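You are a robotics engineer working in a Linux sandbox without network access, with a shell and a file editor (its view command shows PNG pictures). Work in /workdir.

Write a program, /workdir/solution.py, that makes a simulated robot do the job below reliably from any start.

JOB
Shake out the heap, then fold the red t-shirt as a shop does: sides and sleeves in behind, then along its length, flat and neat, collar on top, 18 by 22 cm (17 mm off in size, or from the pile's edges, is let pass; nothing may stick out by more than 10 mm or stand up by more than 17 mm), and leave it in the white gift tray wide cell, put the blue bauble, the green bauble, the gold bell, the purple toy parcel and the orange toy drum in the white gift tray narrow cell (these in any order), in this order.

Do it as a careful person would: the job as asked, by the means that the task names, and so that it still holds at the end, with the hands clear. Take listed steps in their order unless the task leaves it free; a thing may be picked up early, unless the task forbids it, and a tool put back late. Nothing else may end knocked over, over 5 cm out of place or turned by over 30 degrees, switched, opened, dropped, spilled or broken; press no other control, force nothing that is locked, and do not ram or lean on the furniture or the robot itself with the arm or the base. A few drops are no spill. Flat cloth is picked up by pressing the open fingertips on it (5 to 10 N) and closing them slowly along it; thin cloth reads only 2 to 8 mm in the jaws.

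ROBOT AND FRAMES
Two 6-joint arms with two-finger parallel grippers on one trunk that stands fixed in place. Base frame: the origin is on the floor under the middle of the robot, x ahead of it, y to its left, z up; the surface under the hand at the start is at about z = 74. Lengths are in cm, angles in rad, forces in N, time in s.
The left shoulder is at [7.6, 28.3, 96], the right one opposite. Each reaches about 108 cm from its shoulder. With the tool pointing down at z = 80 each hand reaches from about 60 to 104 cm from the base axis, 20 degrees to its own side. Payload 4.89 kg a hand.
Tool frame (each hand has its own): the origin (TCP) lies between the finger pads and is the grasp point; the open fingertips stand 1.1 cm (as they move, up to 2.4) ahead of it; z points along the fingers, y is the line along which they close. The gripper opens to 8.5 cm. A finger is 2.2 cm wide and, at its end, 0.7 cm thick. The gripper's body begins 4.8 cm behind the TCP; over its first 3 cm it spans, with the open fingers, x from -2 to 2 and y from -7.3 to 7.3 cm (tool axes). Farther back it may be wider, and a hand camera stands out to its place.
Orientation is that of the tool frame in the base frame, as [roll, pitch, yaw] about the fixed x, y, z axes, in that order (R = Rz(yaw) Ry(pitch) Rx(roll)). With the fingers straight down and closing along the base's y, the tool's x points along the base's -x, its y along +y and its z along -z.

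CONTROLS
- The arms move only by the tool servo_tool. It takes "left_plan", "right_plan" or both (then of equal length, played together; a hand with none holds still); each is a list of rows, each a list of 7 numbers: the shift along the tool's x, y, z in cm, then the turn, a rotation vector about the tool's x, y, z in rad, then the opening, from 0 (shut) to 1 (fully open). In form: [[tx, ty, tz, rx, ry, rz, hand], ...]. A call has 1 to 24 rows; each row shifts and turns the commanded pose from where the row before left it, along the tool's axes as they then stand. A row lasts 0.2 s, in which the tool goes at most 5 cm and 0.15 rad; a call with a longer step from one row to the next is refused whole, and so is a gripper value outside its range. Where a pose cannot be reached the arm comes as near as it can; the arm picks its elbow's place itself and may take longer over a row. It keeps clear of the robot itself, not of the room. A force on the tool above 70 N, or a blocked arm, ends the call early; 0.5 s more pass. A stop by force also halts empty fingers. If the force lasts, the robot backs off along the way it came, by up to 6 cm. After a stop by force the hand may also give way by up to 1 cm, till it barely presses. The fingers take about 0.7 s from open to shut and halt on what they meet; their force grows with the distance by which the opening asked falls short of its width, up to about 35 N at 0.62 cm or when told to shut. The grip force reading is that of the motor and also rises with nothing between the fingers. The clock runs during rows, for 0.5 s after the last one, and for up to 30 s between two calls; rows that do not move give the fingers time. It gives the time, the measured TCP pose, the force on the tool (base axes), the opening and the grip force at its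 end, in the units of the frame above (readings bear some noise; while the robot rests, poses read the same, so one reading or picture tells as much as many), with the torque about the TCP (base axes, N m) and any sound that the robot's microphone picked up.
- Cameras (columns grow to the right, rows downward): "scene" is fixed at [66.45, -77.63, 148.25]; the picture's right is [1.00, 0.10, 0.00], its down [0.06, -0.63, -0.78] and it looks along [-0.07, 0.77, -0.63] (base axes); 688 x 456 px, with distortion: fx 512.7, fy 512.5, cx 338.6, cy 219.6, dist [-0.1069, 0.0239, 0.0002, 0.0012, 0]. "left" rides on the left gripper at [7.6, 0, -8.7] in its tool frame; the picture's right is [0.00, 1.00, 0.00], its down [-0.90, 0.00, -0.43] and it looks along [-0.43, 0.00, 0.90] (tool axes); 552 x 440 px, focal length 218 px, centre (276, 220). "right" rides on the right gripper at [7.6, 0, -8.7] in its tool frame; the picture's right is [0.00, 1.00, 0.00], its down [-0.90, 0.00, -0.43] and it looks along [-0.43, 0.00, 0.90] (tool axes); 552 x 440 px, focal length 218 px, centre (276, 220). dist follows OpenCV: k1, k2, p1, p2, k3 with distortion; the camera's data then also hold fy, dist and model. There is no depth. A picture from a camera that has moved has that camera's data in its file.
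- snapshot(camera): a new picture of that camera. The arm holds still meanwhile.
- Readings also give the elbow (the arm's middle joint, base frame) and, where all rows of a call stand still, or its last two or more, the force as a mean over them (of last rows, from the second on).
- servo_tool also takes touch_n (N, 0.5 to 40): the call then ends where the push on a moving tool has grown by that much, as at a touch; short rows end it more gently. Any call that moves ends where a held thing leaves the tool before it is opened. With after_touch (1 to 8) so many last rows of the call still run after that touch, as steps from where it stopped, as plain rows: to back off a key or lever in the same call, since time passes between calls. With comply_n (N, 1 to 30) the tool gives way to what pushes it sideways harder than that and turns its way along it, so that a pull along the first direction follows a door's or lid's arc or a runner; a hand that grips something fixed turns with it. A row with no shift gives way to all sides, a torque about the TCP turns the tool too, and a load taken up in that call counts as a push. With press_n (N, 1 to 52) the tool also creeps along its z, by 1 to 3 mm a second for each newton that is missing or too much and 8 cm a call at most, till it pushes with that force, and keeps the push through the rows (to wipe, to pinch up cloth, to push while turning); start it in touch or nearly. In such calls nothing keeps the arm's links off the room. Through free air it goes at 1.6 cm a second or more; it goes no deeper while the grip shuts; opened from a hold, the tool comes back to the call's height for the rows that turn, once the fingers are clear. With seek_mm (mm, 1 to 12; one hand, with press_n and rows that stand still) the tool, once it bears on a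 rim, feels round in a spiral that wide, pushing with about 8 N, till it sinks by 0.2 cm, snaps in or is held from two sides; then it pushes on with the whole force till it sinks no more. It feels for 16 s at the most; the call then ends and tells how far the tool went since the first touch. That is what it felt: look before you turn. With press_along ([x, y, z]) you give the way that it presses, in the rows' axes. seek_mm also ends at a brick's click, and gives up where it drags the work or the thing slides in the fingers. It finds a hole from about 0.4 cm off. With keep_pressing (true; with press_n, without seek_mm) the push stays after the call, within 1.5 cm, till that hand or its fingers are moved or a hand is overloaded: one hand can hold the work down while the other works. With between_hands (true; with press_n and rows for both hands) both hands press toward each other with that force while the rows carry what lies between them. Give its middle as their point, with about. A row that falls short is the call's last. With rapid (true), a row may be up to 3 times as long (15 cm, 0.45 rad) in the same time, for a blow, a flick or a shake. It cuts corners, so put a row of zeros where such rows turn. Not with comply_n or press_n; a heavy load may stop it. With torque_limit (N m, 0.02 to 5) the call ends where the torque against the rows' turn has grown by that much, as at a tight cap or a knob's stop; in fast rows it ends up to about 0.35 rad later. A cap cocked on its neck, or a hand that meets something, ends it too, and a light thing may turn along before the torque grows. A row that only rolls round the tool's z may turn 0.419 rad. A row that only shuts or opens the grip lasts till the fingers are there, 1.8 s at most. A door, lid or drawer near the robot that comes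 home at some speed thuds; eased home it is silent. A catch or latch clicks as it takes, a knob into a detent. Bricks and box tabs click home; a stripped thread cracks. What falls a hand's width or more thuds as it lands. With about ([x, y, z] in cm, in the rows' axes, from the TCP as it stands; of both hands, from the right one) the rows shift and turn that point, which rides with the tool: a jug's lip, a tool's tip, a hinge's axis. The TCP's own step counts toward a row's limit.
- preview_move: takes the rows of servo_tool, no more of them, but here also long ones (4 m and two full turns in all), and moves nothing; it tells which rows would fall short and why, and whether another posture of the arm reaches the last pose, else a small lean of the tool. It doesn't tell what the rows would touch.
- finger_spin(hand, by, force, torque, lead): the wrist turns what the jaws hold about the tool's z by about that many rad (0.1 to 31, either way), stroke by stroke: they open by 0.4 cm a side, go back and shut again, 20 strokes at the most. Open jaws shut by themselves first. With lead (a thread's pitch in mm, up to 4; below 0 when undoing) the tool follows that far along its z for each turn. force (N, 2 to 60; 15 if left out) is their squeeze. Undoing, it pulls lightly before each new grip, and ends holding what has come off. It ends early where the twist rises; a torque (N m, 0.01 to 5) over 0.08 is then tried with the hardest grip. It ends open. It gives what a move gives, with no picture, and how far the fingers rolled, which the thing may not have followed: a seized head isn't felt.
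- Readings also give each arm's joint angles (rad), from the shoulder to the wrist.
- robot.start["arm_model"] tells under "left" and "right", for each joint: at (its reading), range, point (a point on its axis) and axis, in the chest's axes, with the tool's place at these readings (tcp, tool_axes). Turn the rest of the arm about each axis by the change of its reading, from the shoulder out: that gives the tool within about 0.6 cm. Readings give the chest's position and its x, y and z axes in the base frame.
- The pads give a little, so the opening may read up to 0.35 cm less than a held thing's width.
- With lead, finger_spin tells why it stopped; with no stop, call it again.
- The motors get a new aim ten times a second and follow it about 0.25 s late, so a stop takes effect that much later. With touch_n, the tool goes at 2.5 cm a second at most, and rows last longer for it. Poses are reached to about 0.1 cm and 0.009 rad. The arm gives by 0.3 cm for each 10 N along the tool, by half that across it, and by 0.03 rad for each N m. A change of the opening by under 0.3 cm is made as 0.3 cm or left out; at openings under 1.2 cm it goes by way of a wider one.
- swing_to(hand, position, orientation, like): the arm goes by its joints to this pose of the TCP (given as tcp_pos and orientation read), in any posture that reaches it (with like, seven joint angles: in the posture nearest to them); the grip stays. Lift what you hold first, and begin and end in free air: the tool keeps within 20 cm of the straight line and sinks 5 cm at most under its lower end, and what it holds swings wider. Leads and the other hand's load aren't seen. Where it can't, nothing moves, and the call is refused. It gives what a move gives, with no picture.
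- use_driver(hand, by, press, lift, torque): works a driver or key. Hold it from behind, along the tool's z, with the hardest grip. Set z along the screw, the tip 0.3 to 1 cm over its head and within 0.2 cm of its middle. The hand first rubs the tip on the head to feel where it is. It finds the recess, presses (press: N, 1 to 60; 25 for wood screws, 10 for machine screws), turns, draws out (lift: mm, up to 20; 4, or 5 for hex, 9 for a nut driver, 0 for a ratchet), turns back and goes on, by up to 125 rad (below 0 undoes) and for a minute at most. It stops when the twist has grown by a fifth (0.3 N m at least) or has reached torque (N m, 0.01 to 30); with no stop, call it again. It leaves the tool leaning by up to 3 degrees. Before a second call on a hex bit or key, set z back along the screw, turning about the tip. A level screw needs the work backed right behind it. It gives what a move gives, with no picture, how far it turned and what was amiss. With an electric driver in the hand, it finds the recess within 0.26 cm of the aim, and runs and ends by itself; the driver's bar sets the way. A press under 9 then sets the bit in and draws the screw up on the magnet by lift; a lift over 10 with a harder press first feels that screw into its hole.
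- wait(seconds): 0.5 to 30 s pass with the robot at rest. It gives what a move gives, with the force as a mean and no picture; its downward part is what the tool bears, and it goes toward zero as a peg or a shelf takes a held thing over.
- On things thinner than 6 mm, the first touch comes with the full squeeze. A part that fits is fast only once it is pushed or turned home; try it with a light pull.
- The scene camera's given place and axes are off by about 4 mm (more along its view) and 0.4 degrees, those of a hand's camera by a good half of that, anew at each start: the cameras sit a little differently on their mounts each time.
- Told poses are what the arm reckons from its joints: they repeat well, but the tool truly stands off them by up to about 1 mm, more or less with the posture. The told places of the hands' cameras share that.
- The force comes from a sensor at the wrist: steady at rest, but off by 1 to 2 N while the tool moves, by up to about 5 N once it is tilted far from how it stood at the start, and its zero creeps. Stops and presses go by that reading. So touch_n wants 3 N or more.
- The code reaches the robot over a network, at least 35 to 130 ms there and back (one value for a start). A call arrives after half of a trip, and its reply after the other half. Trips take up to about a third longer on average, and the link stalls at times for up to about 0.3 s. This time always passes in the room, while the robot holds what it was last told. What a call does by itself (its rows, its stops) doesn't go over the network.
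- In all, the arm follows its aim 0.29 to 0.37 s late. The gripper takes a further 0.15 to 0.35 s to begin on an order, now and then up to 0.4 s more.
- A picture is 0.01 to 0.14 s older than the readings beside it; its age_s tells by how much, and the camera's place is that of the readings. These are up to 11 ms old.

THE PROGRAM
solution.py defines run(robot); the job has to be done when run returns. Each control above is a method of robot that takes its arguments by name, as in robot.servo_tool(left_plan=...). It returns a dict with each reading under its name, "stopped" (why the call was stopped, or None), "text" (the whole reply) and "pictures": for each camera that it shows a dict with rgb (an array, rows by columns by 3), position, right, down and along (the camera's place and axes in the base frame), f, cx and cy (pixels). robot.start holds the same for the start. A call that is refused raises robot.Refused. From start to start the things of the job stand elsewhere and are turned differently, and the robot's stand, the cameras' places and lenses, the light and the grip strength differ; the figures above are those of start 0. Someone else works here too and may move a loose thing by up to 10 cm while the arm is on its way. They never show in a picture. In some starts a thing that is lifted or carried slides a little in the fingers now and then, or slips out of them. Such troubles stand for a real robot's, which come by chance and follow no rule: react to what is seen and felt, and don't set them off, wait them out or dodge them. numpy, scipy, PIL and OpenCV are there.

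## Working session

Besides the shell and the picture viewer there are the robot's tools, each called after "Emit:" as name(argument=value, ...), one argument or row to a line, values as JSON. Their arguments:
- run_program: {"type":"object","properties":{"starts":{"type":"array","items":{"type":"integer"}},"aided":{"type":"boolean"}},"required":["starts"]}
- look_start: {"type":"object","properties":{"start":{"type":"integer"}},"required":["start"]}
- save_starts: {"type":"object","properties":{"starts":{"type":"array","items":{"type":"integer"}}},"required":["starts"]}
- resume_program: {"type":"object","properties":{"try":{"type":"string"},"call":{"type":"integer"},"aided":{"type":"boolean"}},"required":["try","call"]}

Start 0 reads:
clock: 0.0
left_tcp_pos: [59.19, 34.56, 97.62]
left_orientation: [-3.14, 0.0, 3.14]
left_contact_force: [0.0, 0.0, 0.0]
left_ft_torque: [0.0, 0.0, 0.0]
left_opening: 8.51
left_grip_force: 0.2
left_joint angles: [-0.115, 0.148, 0.0, 1.848, 1.998, 1.569, -0.115]
left_elbow: [12.29, 42.0, 137.98]
right_tcp_pos: [54.92, -10.91, 108.08]
right_orientation: [3.138, 0.0, -3.142]
right_contact_force: [0.0, 0.0, 0.0]
right_ft_torque: [0.0, 0.0, 0.0]
right_opening: 8.51
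right_grip_force: 0.1
right_joint angles: [0.332, 0.18, 0.0, 1.532, 1.712, 1.567, 0.332]
right_elbow: [12.89, -38.9, 137.81]
chest position: [0.0, -0.0, 96.02]
chest axes: [[1.0, -0.0004, 0.0], [0.0004, 1.0, 0.0], [0.0, 0.0, 1.0]]
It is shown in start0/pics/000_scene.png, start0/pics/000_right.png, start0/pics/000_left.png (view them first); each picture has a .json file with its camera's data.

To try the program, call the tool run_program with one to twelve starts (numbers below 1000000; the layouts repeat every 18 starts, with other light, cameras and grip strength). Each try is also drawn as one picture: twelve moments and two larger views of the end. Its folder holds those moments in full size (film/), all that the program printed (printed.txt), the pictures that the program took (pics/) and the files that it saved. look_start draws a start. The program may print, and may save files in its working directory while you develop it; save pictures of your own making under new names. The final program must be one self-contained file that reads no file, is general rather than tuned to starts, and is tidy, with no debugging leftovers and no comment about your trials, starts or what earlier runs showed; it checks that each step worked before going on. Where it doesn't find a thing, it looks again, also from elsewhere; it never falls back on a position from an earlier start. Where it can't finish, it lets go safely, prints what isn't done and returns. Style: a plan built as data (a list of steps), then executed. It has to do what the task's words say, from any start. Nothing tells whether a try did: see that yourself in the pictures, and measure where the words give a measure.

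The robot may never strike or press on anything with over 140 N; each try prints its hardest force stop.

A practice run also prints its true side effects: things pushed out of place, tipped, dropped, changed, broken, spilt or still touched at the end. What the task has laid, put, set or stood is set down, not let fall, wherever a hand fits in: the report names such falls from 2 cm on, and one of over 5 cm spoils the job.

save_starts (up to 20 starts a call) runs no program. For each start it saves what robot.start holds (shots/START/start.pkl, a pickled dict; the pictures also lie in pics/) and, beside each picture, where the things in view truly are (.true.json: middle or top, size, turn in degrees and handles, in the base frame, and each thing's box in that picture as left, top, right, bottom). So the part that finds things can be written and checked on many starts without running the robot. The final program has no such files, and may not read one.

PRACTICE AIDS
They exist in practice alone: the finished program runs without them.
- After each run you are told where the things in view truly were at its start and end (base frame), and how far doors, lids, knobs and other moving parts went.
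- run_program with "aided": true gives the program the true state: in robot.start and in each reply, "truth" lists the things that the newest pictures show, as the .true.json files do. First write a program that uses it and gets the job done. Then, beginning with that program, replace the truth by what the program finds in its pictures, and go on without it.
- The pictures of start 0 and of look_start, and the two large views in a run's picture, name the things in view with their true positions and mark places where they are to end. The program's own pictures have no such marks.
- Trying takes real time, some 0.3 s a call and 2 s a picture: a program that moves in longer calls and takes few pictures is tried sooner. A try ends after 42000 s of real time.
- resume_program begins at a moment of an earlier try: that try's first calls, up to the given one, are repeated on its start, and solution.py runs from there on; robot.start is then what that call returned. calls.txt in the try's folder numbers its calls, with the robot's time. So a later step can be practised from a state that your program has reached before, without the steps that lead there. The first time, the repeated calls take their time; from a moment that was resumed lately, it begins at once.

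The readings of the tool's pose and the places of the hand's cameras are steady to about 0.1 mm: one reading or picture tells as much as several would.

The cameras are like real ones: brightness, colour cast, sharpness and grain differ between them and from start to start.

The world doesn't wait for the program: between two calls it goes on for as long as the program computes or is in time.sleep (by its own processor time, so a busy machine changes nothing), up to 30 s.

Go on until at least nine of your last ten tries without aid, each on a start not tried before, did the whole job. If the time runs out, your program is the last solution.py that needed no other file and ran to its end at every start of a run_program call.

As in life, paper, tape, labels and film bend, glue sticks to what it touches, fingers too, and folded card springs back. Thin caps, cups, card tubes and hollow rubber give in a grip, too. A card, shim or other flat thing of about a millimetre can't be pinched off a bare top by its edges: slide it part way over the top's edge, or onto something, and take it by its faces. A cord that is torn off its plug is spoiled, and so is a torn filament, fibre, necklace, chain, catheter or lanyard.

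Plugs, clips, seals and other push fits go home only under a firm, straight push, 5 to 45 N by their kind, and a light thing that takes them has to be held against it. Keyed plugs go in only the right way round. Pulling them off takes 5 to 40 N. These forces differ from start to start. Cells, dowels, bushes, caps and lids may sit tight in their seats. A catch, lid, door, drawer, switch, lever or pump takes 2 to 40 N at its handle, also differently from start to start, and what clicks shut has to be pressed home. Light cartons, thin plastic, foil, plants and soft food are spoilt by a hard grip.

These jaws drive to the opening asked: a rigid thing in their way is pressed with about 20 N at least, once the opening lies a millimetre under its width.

```bash
cd /workdir; ls -laR . | head -50; cat start0/pics/*.json; nproc; free -g; python3 -c "import cv2, scipy, numpy; print(cv2.__version__, scipy.__version__, numpy.__version__)"; pip list 2>/dev/null
```

```text
.:
total 16
drwxr-xr-x  4 agent agent 4096 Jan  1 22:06 .
drwxr-xr-x 22 root  root  4096 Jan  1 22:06 ..
drwxr-xr-x  2 agent agent 4096 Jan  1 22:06 pics
drwxr-xr-x  3 agent agent 4096 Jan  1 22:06 start0

./pics:
total 8
drwxr-xr-x 2 agent agent 4096 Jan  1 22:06 .
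drwxr-xr-x 4 agent agent 4096 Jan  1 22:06 ..

./start0:
total 12
drwxr-xr-x 3 agent agent 4096 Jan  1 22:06 .
drwxr-xr-x 4 agent agent 4096 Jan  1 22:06 ..
drwxr-xr-x 2 agent agent 4096 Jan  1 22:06 pics

./start0/pics:
total 1032
drwxr-xr-x 2 agent agent   4096 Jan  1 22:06 .
drwxr-xr-x 3 agent agent   4096 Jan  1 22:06 ..
-rw-r--r-- 1 agent agent    194 Jan  1  1970 000_left.json
-rw-r--r-- 1 agent agent 282143 Jan  1  1970 000_left.png
-rw-r--r-- 1 agent agent    192 Jan  1  1970 000_right.json
-rw-r--r-- 1 agent agent 300621 Jan  1  1970 000_right.png
-rw-r--r-- 1 agent agent    274 Jan  1  1970 000_scene.json
-rw-r--r-- 1 agent agent 448858 Jan  1  1970 000_scene.png
{"position": [51.62, 34.54, 106.34], "right": [0.0023, 1.0, -0.001], "down": [0.9024, -0.0016, 0.4308], "along": [0.4308, -0.0018, -0.9024], "f": 218.4, "cx": 276.0, "cy": 220.0, "age_s": 0.022}{"position": [47.23, -11.01, 116.71], "right": [-0.0, 1.0, 0.0032], "down": [0.9029, -0.0013, 0.4299], "along": [0.4299, 0.0029, -0.9029], "f": 218.4, "cx": 276.0, "cy": 220.0, "age_s": 0.036}{"position": [66.45, -77.63, 148.25], "right": [0.9953, 0.0964, 0.0], "down": [0.0608, -0.6281, -0.7757], "along": [-0.0748, 0.7721, -0.6311], "f": 512.7, "cx": 338.6, "cy": 219.6, "fy": 512.5, "dist": [-0.1069, 0.0239, 0.0002, 0.0012, 0], "model": "radial", "age_s": 0.107}2
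               total        used        free      shared  buff/cache   available
Mem:               3           0           3           0           0           3
Swap:              0           0           0
4.12.0 1.16.1 2.3.5
```

View /workdir/start0/pics/000_scene.png

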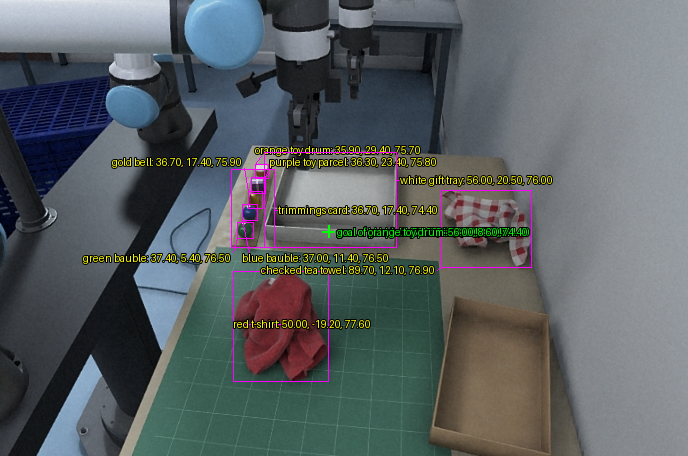

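View /workdir/start0/pics/000_right.png

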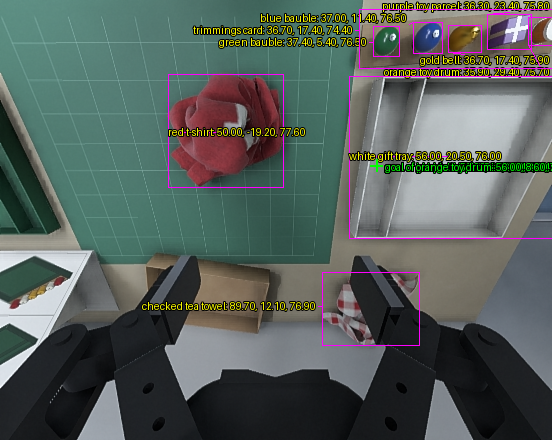

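View /workdir/start0/pics/000_left.png

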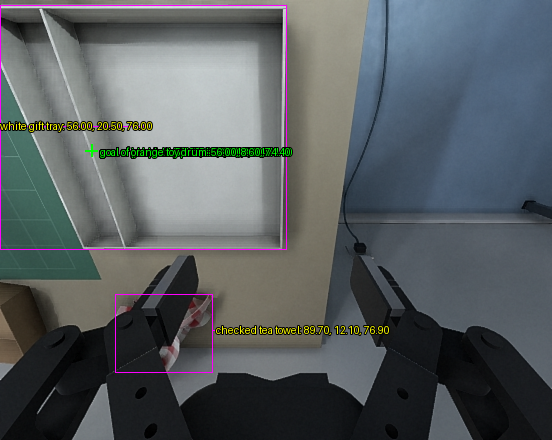

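Emit:
save_starts(
  starts=[0,1,2,3,4,5,6,7,8,9,10,11,12,13,14,15,16,17],
)

```text
shots/0: start.pkl, pics/000_scene.true.json, pics/000_right.true.json, pics/000_left.true.json
shots/1: start.pkl, pics/000_scene.true.json, pics/000_right.true.json, pics/000_left.true.json
shots/2: start.pkl, pics/000_scene.true.json, pics/000_right.true.json, pics/000_left.true.json
shots/3: start.pkl, pics/000_scene.true.json, pics/000_right.true.json, pics/000_left.true.json
shots/4: start.pkl, pics/000_scene.true.json, pics/000_right.true.json, pics/000_left.true.json
shots/5: start.pkl, pics/000_scene.true.json, pics/000_right.true.json, pics/000_left.true.json
shots/6: start.pkl, pics/000_scene.true.json, pics/000_right.true.json, pics/000_left.true.json
shots/7: start.pkl, pics/000_scene.true.json, pics/000_right.true.json, pics/000_left.true.json
shots/8: start.pkl, pics/000_scene.true.json, pics/000_right.true.json, pics/000_left.true.json
shots/9: start.pkl, pics/000_scene.true.json, pics/000_right.true.json, pics/000_left.true.json
shots/10: start.pkl, pics/000_scene.true.json, pics/000_right.true.json, pics/000_left.true.json
shots/11: start.pkl, pics/000_scene.true.json, pics/000_right.true.json, pics/000_left.true.json
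shots/12: start.pkl, pics/000_scene.true.json, pics/000_right.true.json, pics/000_left.true.json
shots/13: start.pkl, pics/000_scene.true.json, pics/000_right.true.json, pics/000_left.true.json
shots/14: start.pkl, pics/000_scene.true.json, pics/000_right.true.json, pics/000_left.true.json
shots/15: start.pkl, pics/000_scene.true.json, pics/000_right.true.json, pics/000_left.true.json
shots/16: start.pkl, pics/000_scene.true.json, pics/000_right.true.json, pics/000_left.true.json
shots/17: start.pkl, pics/000_scene.true.json, pics/000_right.true.json, pics/000_left.true.json
```

```bash
cd /workdir; cat shots/0/pics/000_scene.true.json; echo; python3 -c "
import pickle
d=pickle.load(open('shots/0/start.pkl','rb'))
for k,v in d.items():
    if k=='pictures':
        for c,p in v.items(): print(c,{a:(b if a!='rgb' else b.shape) for a,b in p.items()})
    else: print(k,':',v)
"
python3 -c "
import cv2, numpy as np
for cam in ['scene','right','left']:
  for h in range(2):
    ims=[cv2.imread(f'shots/{i}/pics/000_{cam}.png') for i in range(9*h,9*h+9)]
    ims=[cv2.putText(im,str(9*h+i),(10,30),0,1,(0,255,255),2) for i,im in enumerate(ims)]
    cv2.imwrite(f'pics/all_{cam}{h}.png',np.vstack([np.hstack(ims[r*3:r*3+3]) for r in range(3)]))
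"
```

```text
{"time_s": 0.0, "things": [{"name": "white gift tray wide cell", "top": [56.0, 23.6, 74.4], "size": [23.5, 27.5], "yaw": -90.0}, {"name": "red t-shirt", "centre": [50.0, -19.2, 77.6], "corners": [[47.4, -29.7, 74.8], [59.2, -24.9, 77.1], [52.9, -10.1, 74.2], [41.7, -13.5, 75.1]], "top_z": 86.2, "own_corners": [[43.8, -19.6, 74.1], [49.0, -19.1, 74.1], [53.7, -28.8, 74.1], [45.5, -12.3, 74.1]], "lies_open": 0.18, "neck": [56.6, -20.7, 75.0], "box": [233, 271, 328, 381]}, {"name": "blue bauble", "centre": [37.0, 11.4, 76.5], "size": [3.5, 3.5, 4.0], "yaw": -86.0, "tilt": 0, "foot_top_z": [74.5, 78.5], "box": [242, 204, 257, 220]}, {"name": "white gift tray narrow cell", "top": [56.0, 8.6, 74.4], "size": [6.0, 27.5], "yaw": -90.0}, {"name": "green bauble", "centre": [37.4, 5.4, 76.5], "size": [3.5, 3.5, 4.0], "yaw": -86.0, "tilt": 0, "foot_top_z": [74.5, 78.5], "box": [237, 222, 253, 238]}, {"name": "gold bell", "centre": [36.7, 17.4, 75.9], "size": [3.2, 3.2, 3.0], "yaw": -86.0, "tilt": 0, "foot_top_z": [74.4, 77.4], "box": [248, 191, 262, 208]}, {"name": "purple toy parcel", "centre": [36.3, 23.4, 75.8], "size": [3.0, 3.0, 2.8], "yaw": -80.0, "tilt": 0, "foot_top_z": [74.4, 77.2], "box": [251, 177, 265, 193]}, {"name": "orange toy drum", "centre": [35.9, 29.4, 75.7], "size": [3.0, 3.0, 2.6], "yaw": -86.0, "tilt": 0, "foot_top_z": [74.4, 77.0], "box": [255, 164, 268, 178]}, {"name": "white gift tray", "centre": [56.0, 20.5, 76.0], "size": [30.4, 28.1, 4.0], "yaw": -90.0, "tilt": 0, "foot_top_z": [74.0, 78.0], "box": [264, 152, 396, 247]}, {"name": "trimmings card", "centre": [36.7, 17.4, 74.4], "size": [30.0, 5.5, 0.8], "yaw": -86.0, "tilt": 0, "foot_top_z": [74.0, 74.8], "box": [231, 169, 274, 247]}, {"name": "checked tea towel", "centre": [89.7, 12.1, 76.9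], "corners": [[84.2, 5.4, 75.9], [97.2, 2.0, 74.6], [88.7, 21.5, 74.1], [81.0, 22.6, 76.1]], "top_z": 83.4, "own_corners": [[81.0, 22.6, 76.1], [88.7, 21.5, 74.1], [95.7, 1.6, 74.2], [83.9, 17.1, 80.3]], "lies_open": 0.16, "box": [441, 190, 531, 267]}]}
stopped : None
text : clock: 0.0
left_tcp_pos: [59.19, 34.56, 97.62]
left_orientation: [-3.14, 0.0, 3.14]
left_contact_force: [0.0, 0.0, 0.0]
left_ft_torque: [0.0, 0.0, 0.0]
left_opening: 8.51
left_grip_force: 0.2
left_joint angles: [-0.115, 0.148, 0.0, 1.848, 1.998, 1.569, -0.115]
left_elbow: [12.29, 42.0, 137.98]
right_tcp_pos: [54.92, -10.91, 108.08]
right_orientation: [3.138, 0.0, -3.142]
right_contact_force: [0.0, 0.0, 0.0]
right_ft_torque: [0.0, 0.0, 0.0]
right_opening: 8.51
right_grip_force: 0.1
right_joint angles: [0.332, 0.18, 0.0, 1.532, 1.712, 1.567, 0.332]
right_elbow: [12.89, -38.9, 137.81]
chest position: [0.0, -0.0, 96.02]
chest axes: [[1.0, -0.0004, 0.0], [0.0004, 1.0, 0.0], [0.0, 0.0, 1.0]]
clock : 0.0
left_tcp_pos : [59.19, 34.56, 97.62]
left_orientation : [-3.14, 0.0, 3.14]
left_contact_force : [0.0, 0.0, 0.0]
left_ft_torque : [0.0, 0.0, 0.0]
left_opening : 8.51
left_grip_force : 0.2
left_joint angles : [-0.115, 0.148, 0.0, 1.848, 1.998, 1.569, -0.115]
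left_elbow : [12.29, 42.0, 137.98]
right_tcp_pos : [54.92, -10.91, 108.08]
right_orientation : [3.138, 0.0, -3.142]
right_contact_force : [0.0, 0.0, 0.0]
right_ft_torque : [0.0, 0.0, 0.0]
right_opening : 8.51
right_grip_force : 0.1
right_joint angles : [0.332, 0.18, 0.0, 1.532, 1.712, 1.567, 0.332]
right_elbow : [12.89, -38.9, 137.81]
chest position : [0.0, -0.0, 96.02]
chest axes : [[1.0, -0.0004, 0.0], [0.0004, 1.0, 0.0], [0.0, 0.0, 1.0]]
scene {'position': array([ 66.45, -77.63, 148.25]), 'right': array([0.9953, 0.0964, 0.    ]), 'down': array([ 0.0608, -0.6281, -0.7757]), 'along': array([-0.0748,  0.7721, -0.6311]), 'f': 512.7, 'cx': 338.6, 'cy': 219.6, 'fy': 512.5, 'dist': array([-0.1069,  0.0239,  0.0002,  0.0012,  0.    ]), 'model': 'radial', 'age_s': 0.107, 'rgb': (456, 688, 3)}
right {'position': array([ 47.23, -11.01, 116.71]), 'right': array([-0.    ,  1.    ,  0.0032]), 'down': array([ 0.9029, -0.0013,  0.4299]), 'along': array([ 0.4299,  0.0029, -0.9029]), 'f': 218.4, 'cx': 276.0, 'cy': 220.0, 'age_s': 0.036, 'rgb': (440, 552, 3)}
left {'position': array([ 51.62,  34.54, 106.34]), 'right': array([ 0.0023,  1.    , -0.001 ]), 'down': array([ 0.9024, -0.0016,  0.4308]), 'along': array([ 0.4308, -0.0018, -0.9024]), 'f': 218.4, 'cx': 276.0, 'cy': 220.0, 'age_s': 0.022, 'rgb': (440, 552, 3)}
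arm_model : {'left': {'at': [-0.11449, 0.14853, 0.0, 1.84865, 1.99753, 1.5694, -0.11589], 'range': [[-2.96706, 2.96706], [-1.65806, 1.95477], [0.0, 0.0], [0.03491, 2.86234], [-1.15192, 4.76475], [-2.96706, 2.96706], [-3.05433, 3.05433]], 'point': [[6.0, 42.0, 0.0], [7.58, 28.29, 0.0], [7.58, 28.29, 0.0], [12.33, 42.02, 42.03], [47.78, 46.1, 25.82], [49.24, 33.49, 25.82], [59.18, 34.62, 15.83]], 'axis': [[0.0, 0.0, -1.0], [-0.1143, 0.9934, 0.0], [0.0, 0.0, 0.0], [-0.1143, 0.9934, 0.0], [0.1143, -0.9934, 0.0], [0.9934, 0.1143, 0.0004], [-0.0006, 0.0014, 1.0]], 'slides': [False, False, False, False, False, False, False], 'tcp': [59.19, 34.6, 1.62], 'tool_axes': [[-1.0, 0.0013, -0.0006], [0.0013, 1.0, -0.0014], [0.0006, -0.0014, -1.0]]}, 'right': {'at': [0.33196, 0.17925, 0.0, 1.53292, 1.71269, 1.56818, 0.33126], 'range': [[-2.96706, 2.96706], [-1.65806, 1.95477], [0.0, 0.0], [0.03491, 2.86234], [-1.15192, 4.76475], [-2.96706, 2.96706], [-3.05433, 3.05433]], 'point': [[6.0, -42.0, 0.0], [1.5, -28.95, 0.0], [1.5, -28.95, 0.0], [12.94, -38.87, 41.82], [49.63, -26.22, 36.29], [45.49, -14.21, 36.29], [54.94, -10.93, 26.3]], 'axis': [[0.0, 0.0, 1.0], [-0.326, 0.9454, 0.0], [0.0, 0.0, 0.0], [-0.326, 0.9454, 0.0], [0.326, -0.9454, 0.0], [-0.9454, -0.326, -0.0004], [-0.0005, 0.0026, -1.0]], 'slides': [False, False, False, False, False, False, False], 'tcp': [54.93, -10.89, 12.09], 'tool_axes': [[-1.0, -0.0008, 0.0005], [-0.0008, 1.0, 0.0026], [-0.0005, 0.0026, -1.0]]}}
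```

View /workdir/pics/all_scene0.png

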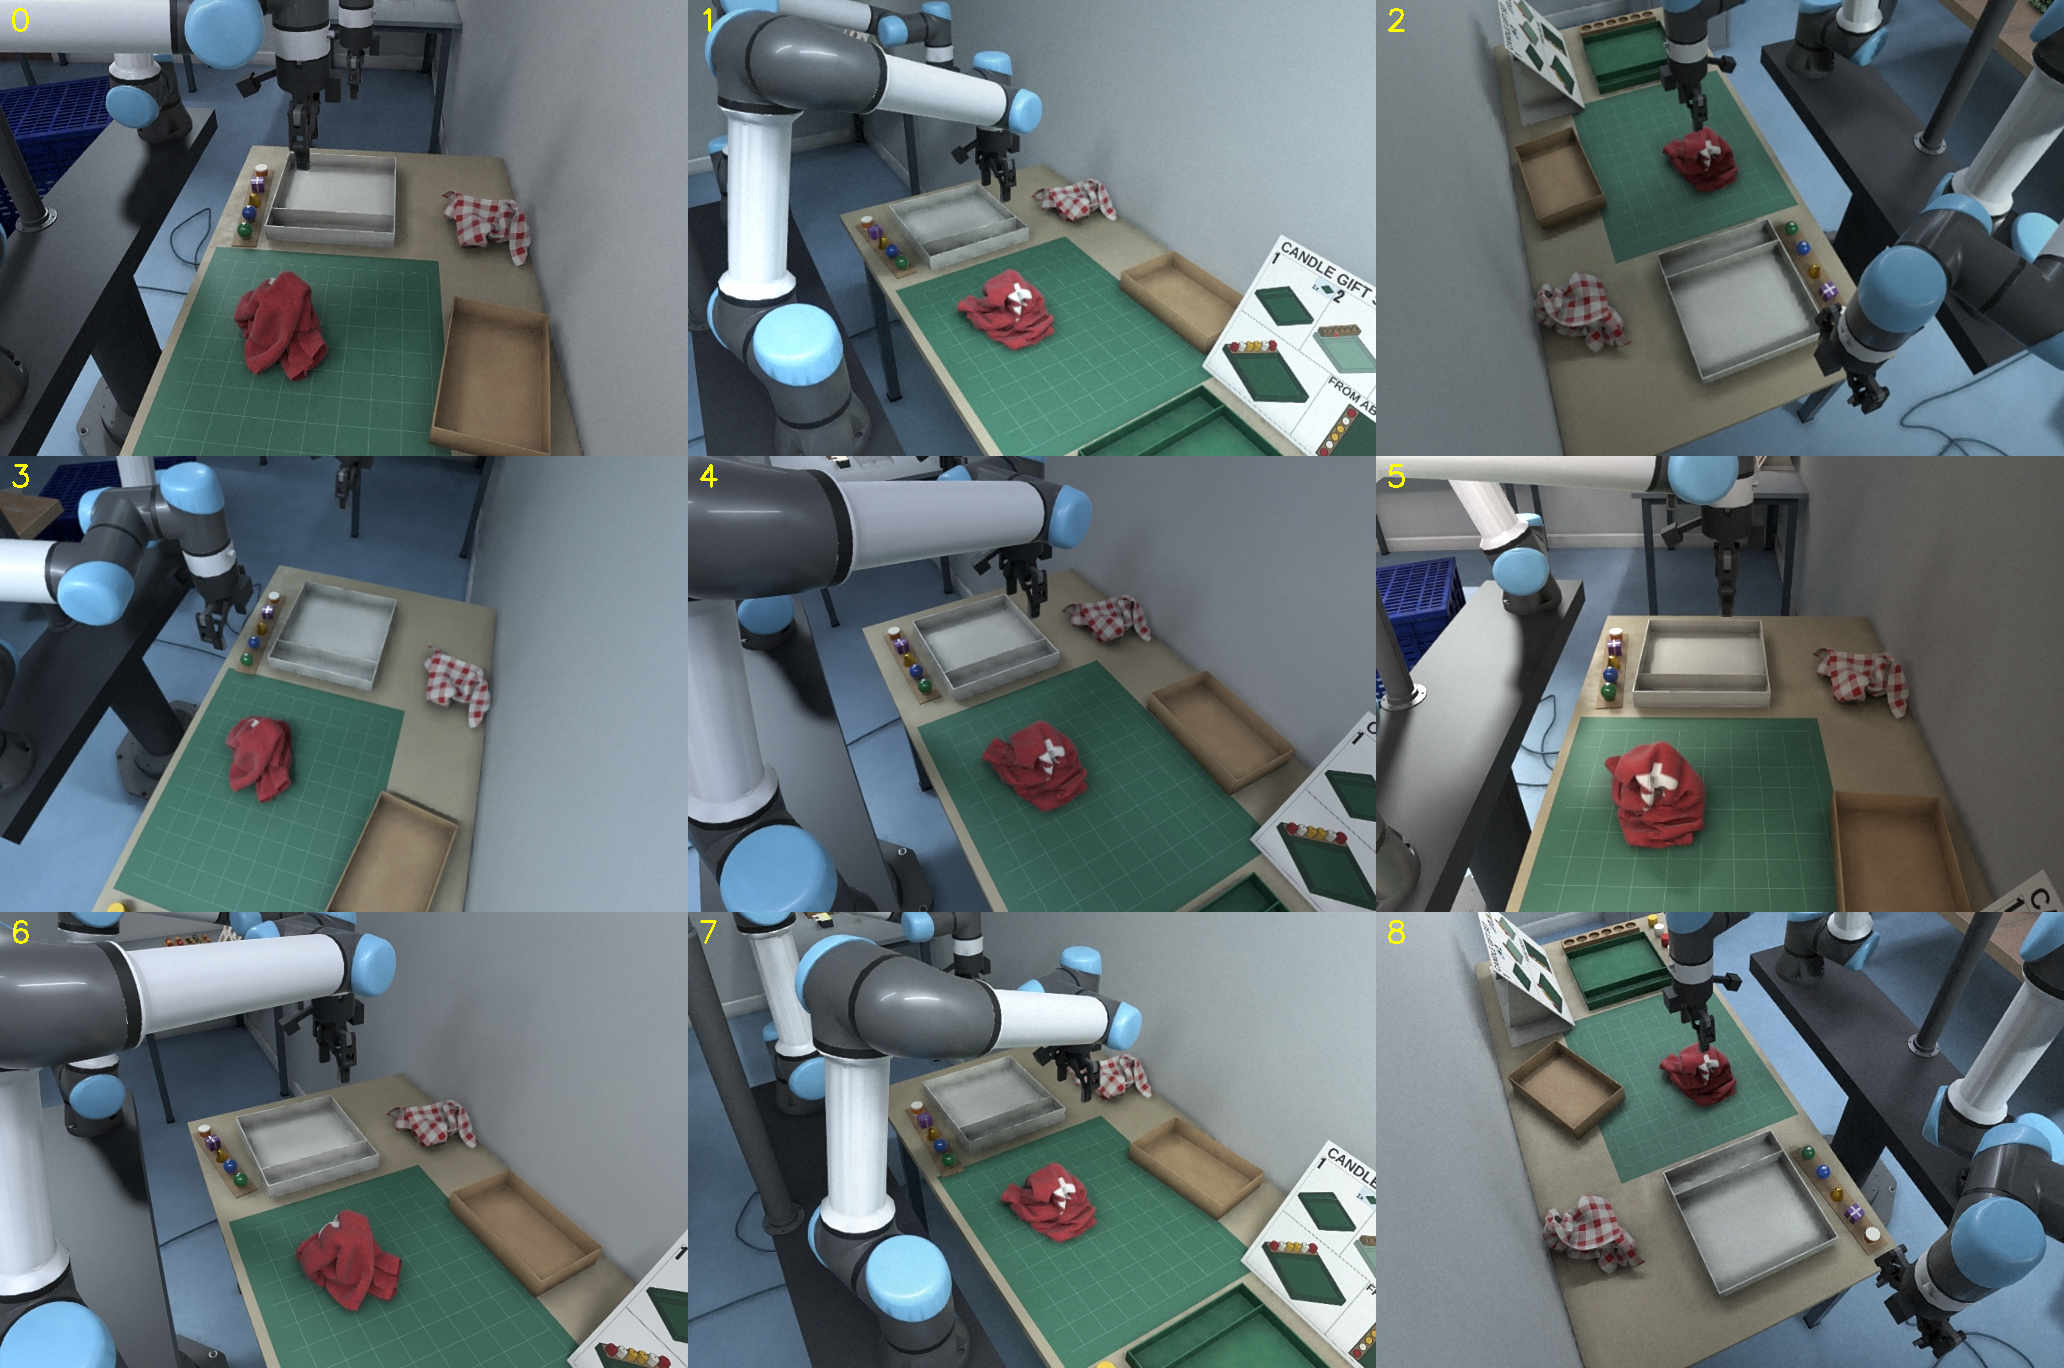

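View /workdir/pics/all_scene1.png

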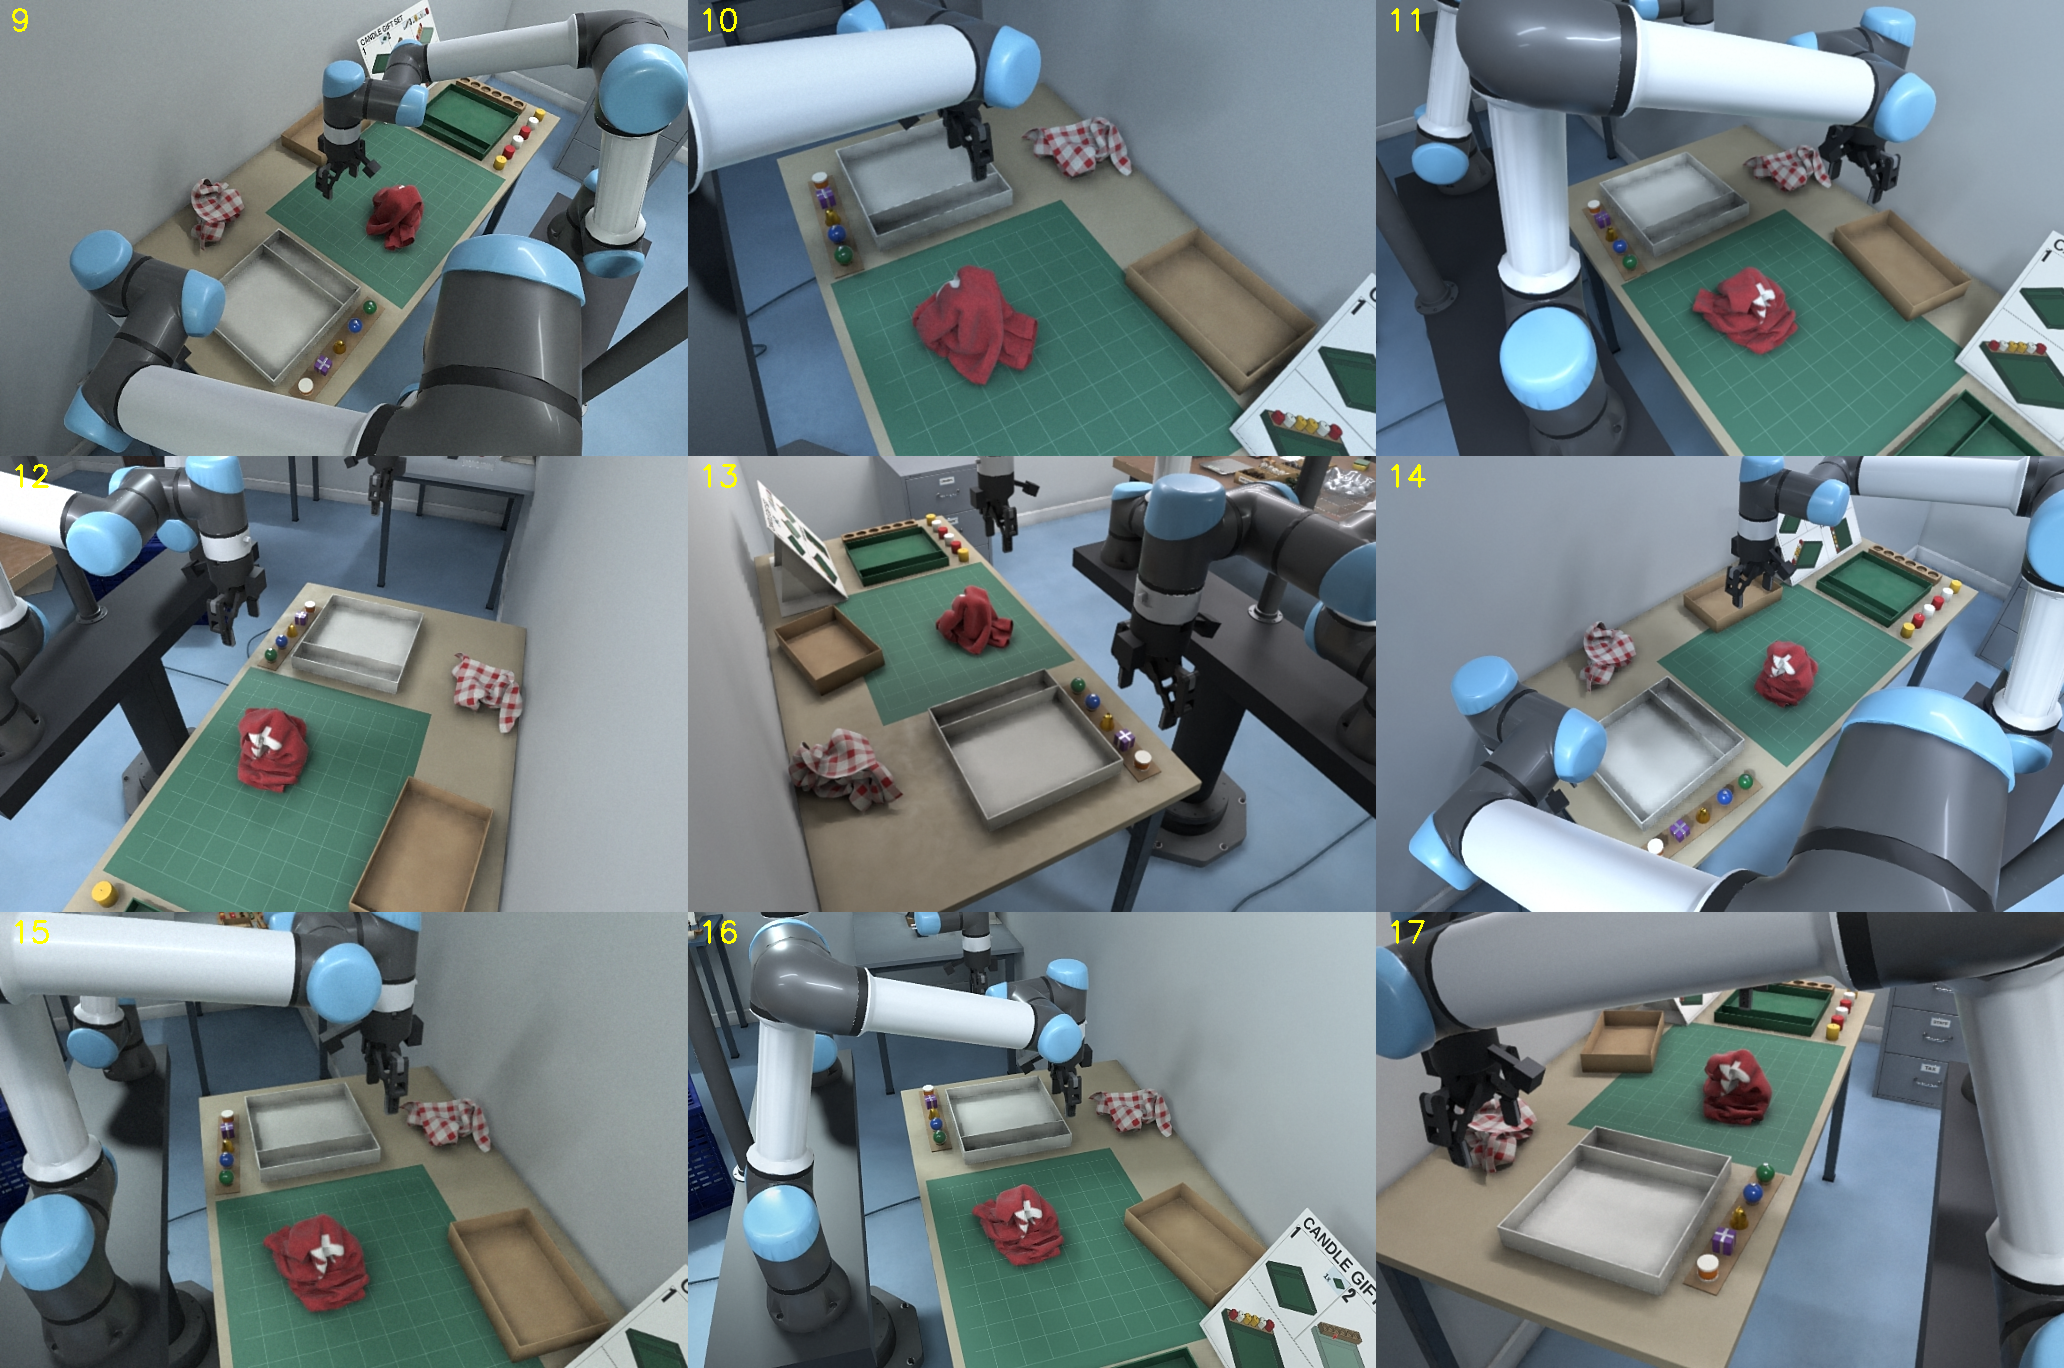

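```bash
cd /workdir; python3 -c "
import json,pickle
for i in range(18):
    T={}
    for c in ['scene','right','left']:
        for t in json.load(open(f'shots/{i}/pics/000_{c}.true.json'))['things']: T[t['name']]=t
    d=pickle.load(open(f'shots/{i}/start.pkl','rb'))
    s=T['red t-shirt']
    print(i,'shirt',s['centre'],s['top_z'],s['own_corners'],s['neck'],s['lies_open'])
    print('   tray',T['white gift tray']['centre'],T['white gift tray']['yaw'],'card',T['trimmings card']['centre'],T['trimmings card']['yaw'],'L',d['left_tcp_pos'],'R',d['right_tcp_pos'],'chest',d['chest position'], 'cam',d['pictures']['scene']['position'], d['pictures']['right']['f'])
    if i<3: print(list(T))
"
```

```text
0 shirt [50.0, -19.2, 77.6] 86.2 [[43.8, -19.6, 74.1], [49.0, -19.1, 74.1], [53.7, -28.8, 74.1], [45.5, -12.3, 74.1]] [56.6, -20.7, 75.0] 0.18
   tray [56.0, 20.5, 76.0] -90.0 card [36.7, 17.4, 74.4] -86.0 L [59.19, 34.56, 97.62] R [54.92, -10.91, 108.08] chest [0.0, -0.0, 96.02] cam [ 66.45 -77.63 148.25] 218.4
['white gift tray wide cell', 'red t-shirt', 'blue bauble', 'white gift tray narrow cell', 'green bauble', 'gold bell', 'purple toy parcel', 'orange toy drum', 'white gift tray', 'trimmings card', 'checked tea towel']
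1 shirt [49.0, -25.9, 77.6] 86.2 [[55.2, -25.4, 74.1], [49.9, -25.9, 74.1], [45.3, -16.2, 74.1], [53.4, -32.7, 74.1]] [42.4, -24.4, 75.0] 0.18
   tray [56.0, 15.5, 76.0] -90.0 card [35.3, 16.1, 74.4] -87.0 L [62.29, 35.21, 100.83] R [55.2, -9.97, 97.87] chest [0.01, 0.01, 96.0] cam [   2.86 -110.99  156.15] 218.4
['white gift tray wide cell', 'red t-shirt', 'blue bauble', 'white gift tray narrow cell', 'green bauble', 'gold bell', 'purple toy parcel', 'orange toy drum', 'white gift tray', 'trimmings card', 'checked tea towel']
2 shirt [50.0, -19.2, 77.6] 86.2 [[43.8, -19.6, 74.1], [49.0, -19.1, 74.1], [53.7, -28.8, 74.1], [45.5, -12.3, 74.1]] [56.6, -20.7, 75.0] 0.18
   tray [56.0, 20.5, 76.0] -90.0 card [37.2, 21.1, 74.4] -88.0 L [52.35, 47.99, 101.88] R [55.07, -10.32, 102.8] chest [-0.01, 0.0, 96.0] cam [ 76.55  59.65 170.06] 218.4
['white gift tray wide cell', 'red t-shirt', 'blue bauble', 'white gift tray narrow cell', 'green bauble', 'gold bell', 'purple toy parcel', 'orange toy drum', 'white gift tray', 'trimmings card']
3 shirt [60.0, -19.2, 77.6] 86.2 [[53.8, -19.6, 74.1], [59.0, -19.2, 74.1], [63.7, -28.8, 74.1], [55.5, -12.4, 74.1]] [66.6, -20.7, 75.0] 0.18
   tray [66.0, 20.5, 76.0] -90.0 card [45.4, 16.3, 74.4] -86.0 L [64.5, 36.62, 108.1] R [55.08, -10.38, 107.63] chest [0.01, -0.0, 96.0] cam [ 89.07 -55.92 166.11] 218.4
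4 shirt [49.0, -25.9, 77.6] 86.2 [[55.2, -25.4, 74.1], [49.9, -25.9, 74.1], [45.3, -16.2, 74.1], [53.4, -32.7, 74.1]] [42.4, -24.4, 75.0] 0.18
   tray [56.0, 15.5, 76.0] -90.0 card [36.8, 18.3, 74.4] -89.0 L [61.52, 40.16, 107.55] R [55.49, -7.99, 102.36] chest [0.01, -0.01, 96.0] cam [ 20.03 -75.02 150.97] 218.4
5 shirt [44.0, -20.9, 77.6] 86.2 [[50.2, -20.4, 74.1], [44.9, -20.9, 74.1], [40.3, -11.2, 74.1], [48.4, -27.7, 74.1]] [37.4, -19.4, 75.0] 0.18
   tray [51.0, 20.5, 76.0] -90.0 card [30.4, 19.6, 74.4] -84.0 L [44.08, 40.05, 107.03] R [55.72, -6.15, 105.33] chest [0.01, -0.02, 95.99] cam [ 55.11 -82.34 142.94] 218.4
6 shirt [50.0, -24.2, 77.6] 86.2 [[43.8, -24.6, 74.1], [49.0, -24.1, 74.1], [53.7, -33.8, 74.1], [45.5, -17.3, 74.1]] [56.6, -25.7, 75.0] 0.18Traceback (most recent call last):
  File "<string>", line 10, in <module>
    print('   tray',T['white gift tray']['centre'],T['white gift tray']['yaw'],'card',T['trimmings card']['centre'],T['trimmings card']['yaw'],'L',d['left_tcp_pos'],'R',d['right_tcp_pos'],'chest',d['chest position'], 'cam',d['pictures']['scene']['position'], d['pictures']['right']['f'])
                                                                                      ~^^^^^^^^^^^^^^^^^^
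KeyError: 'trimmings card'
```

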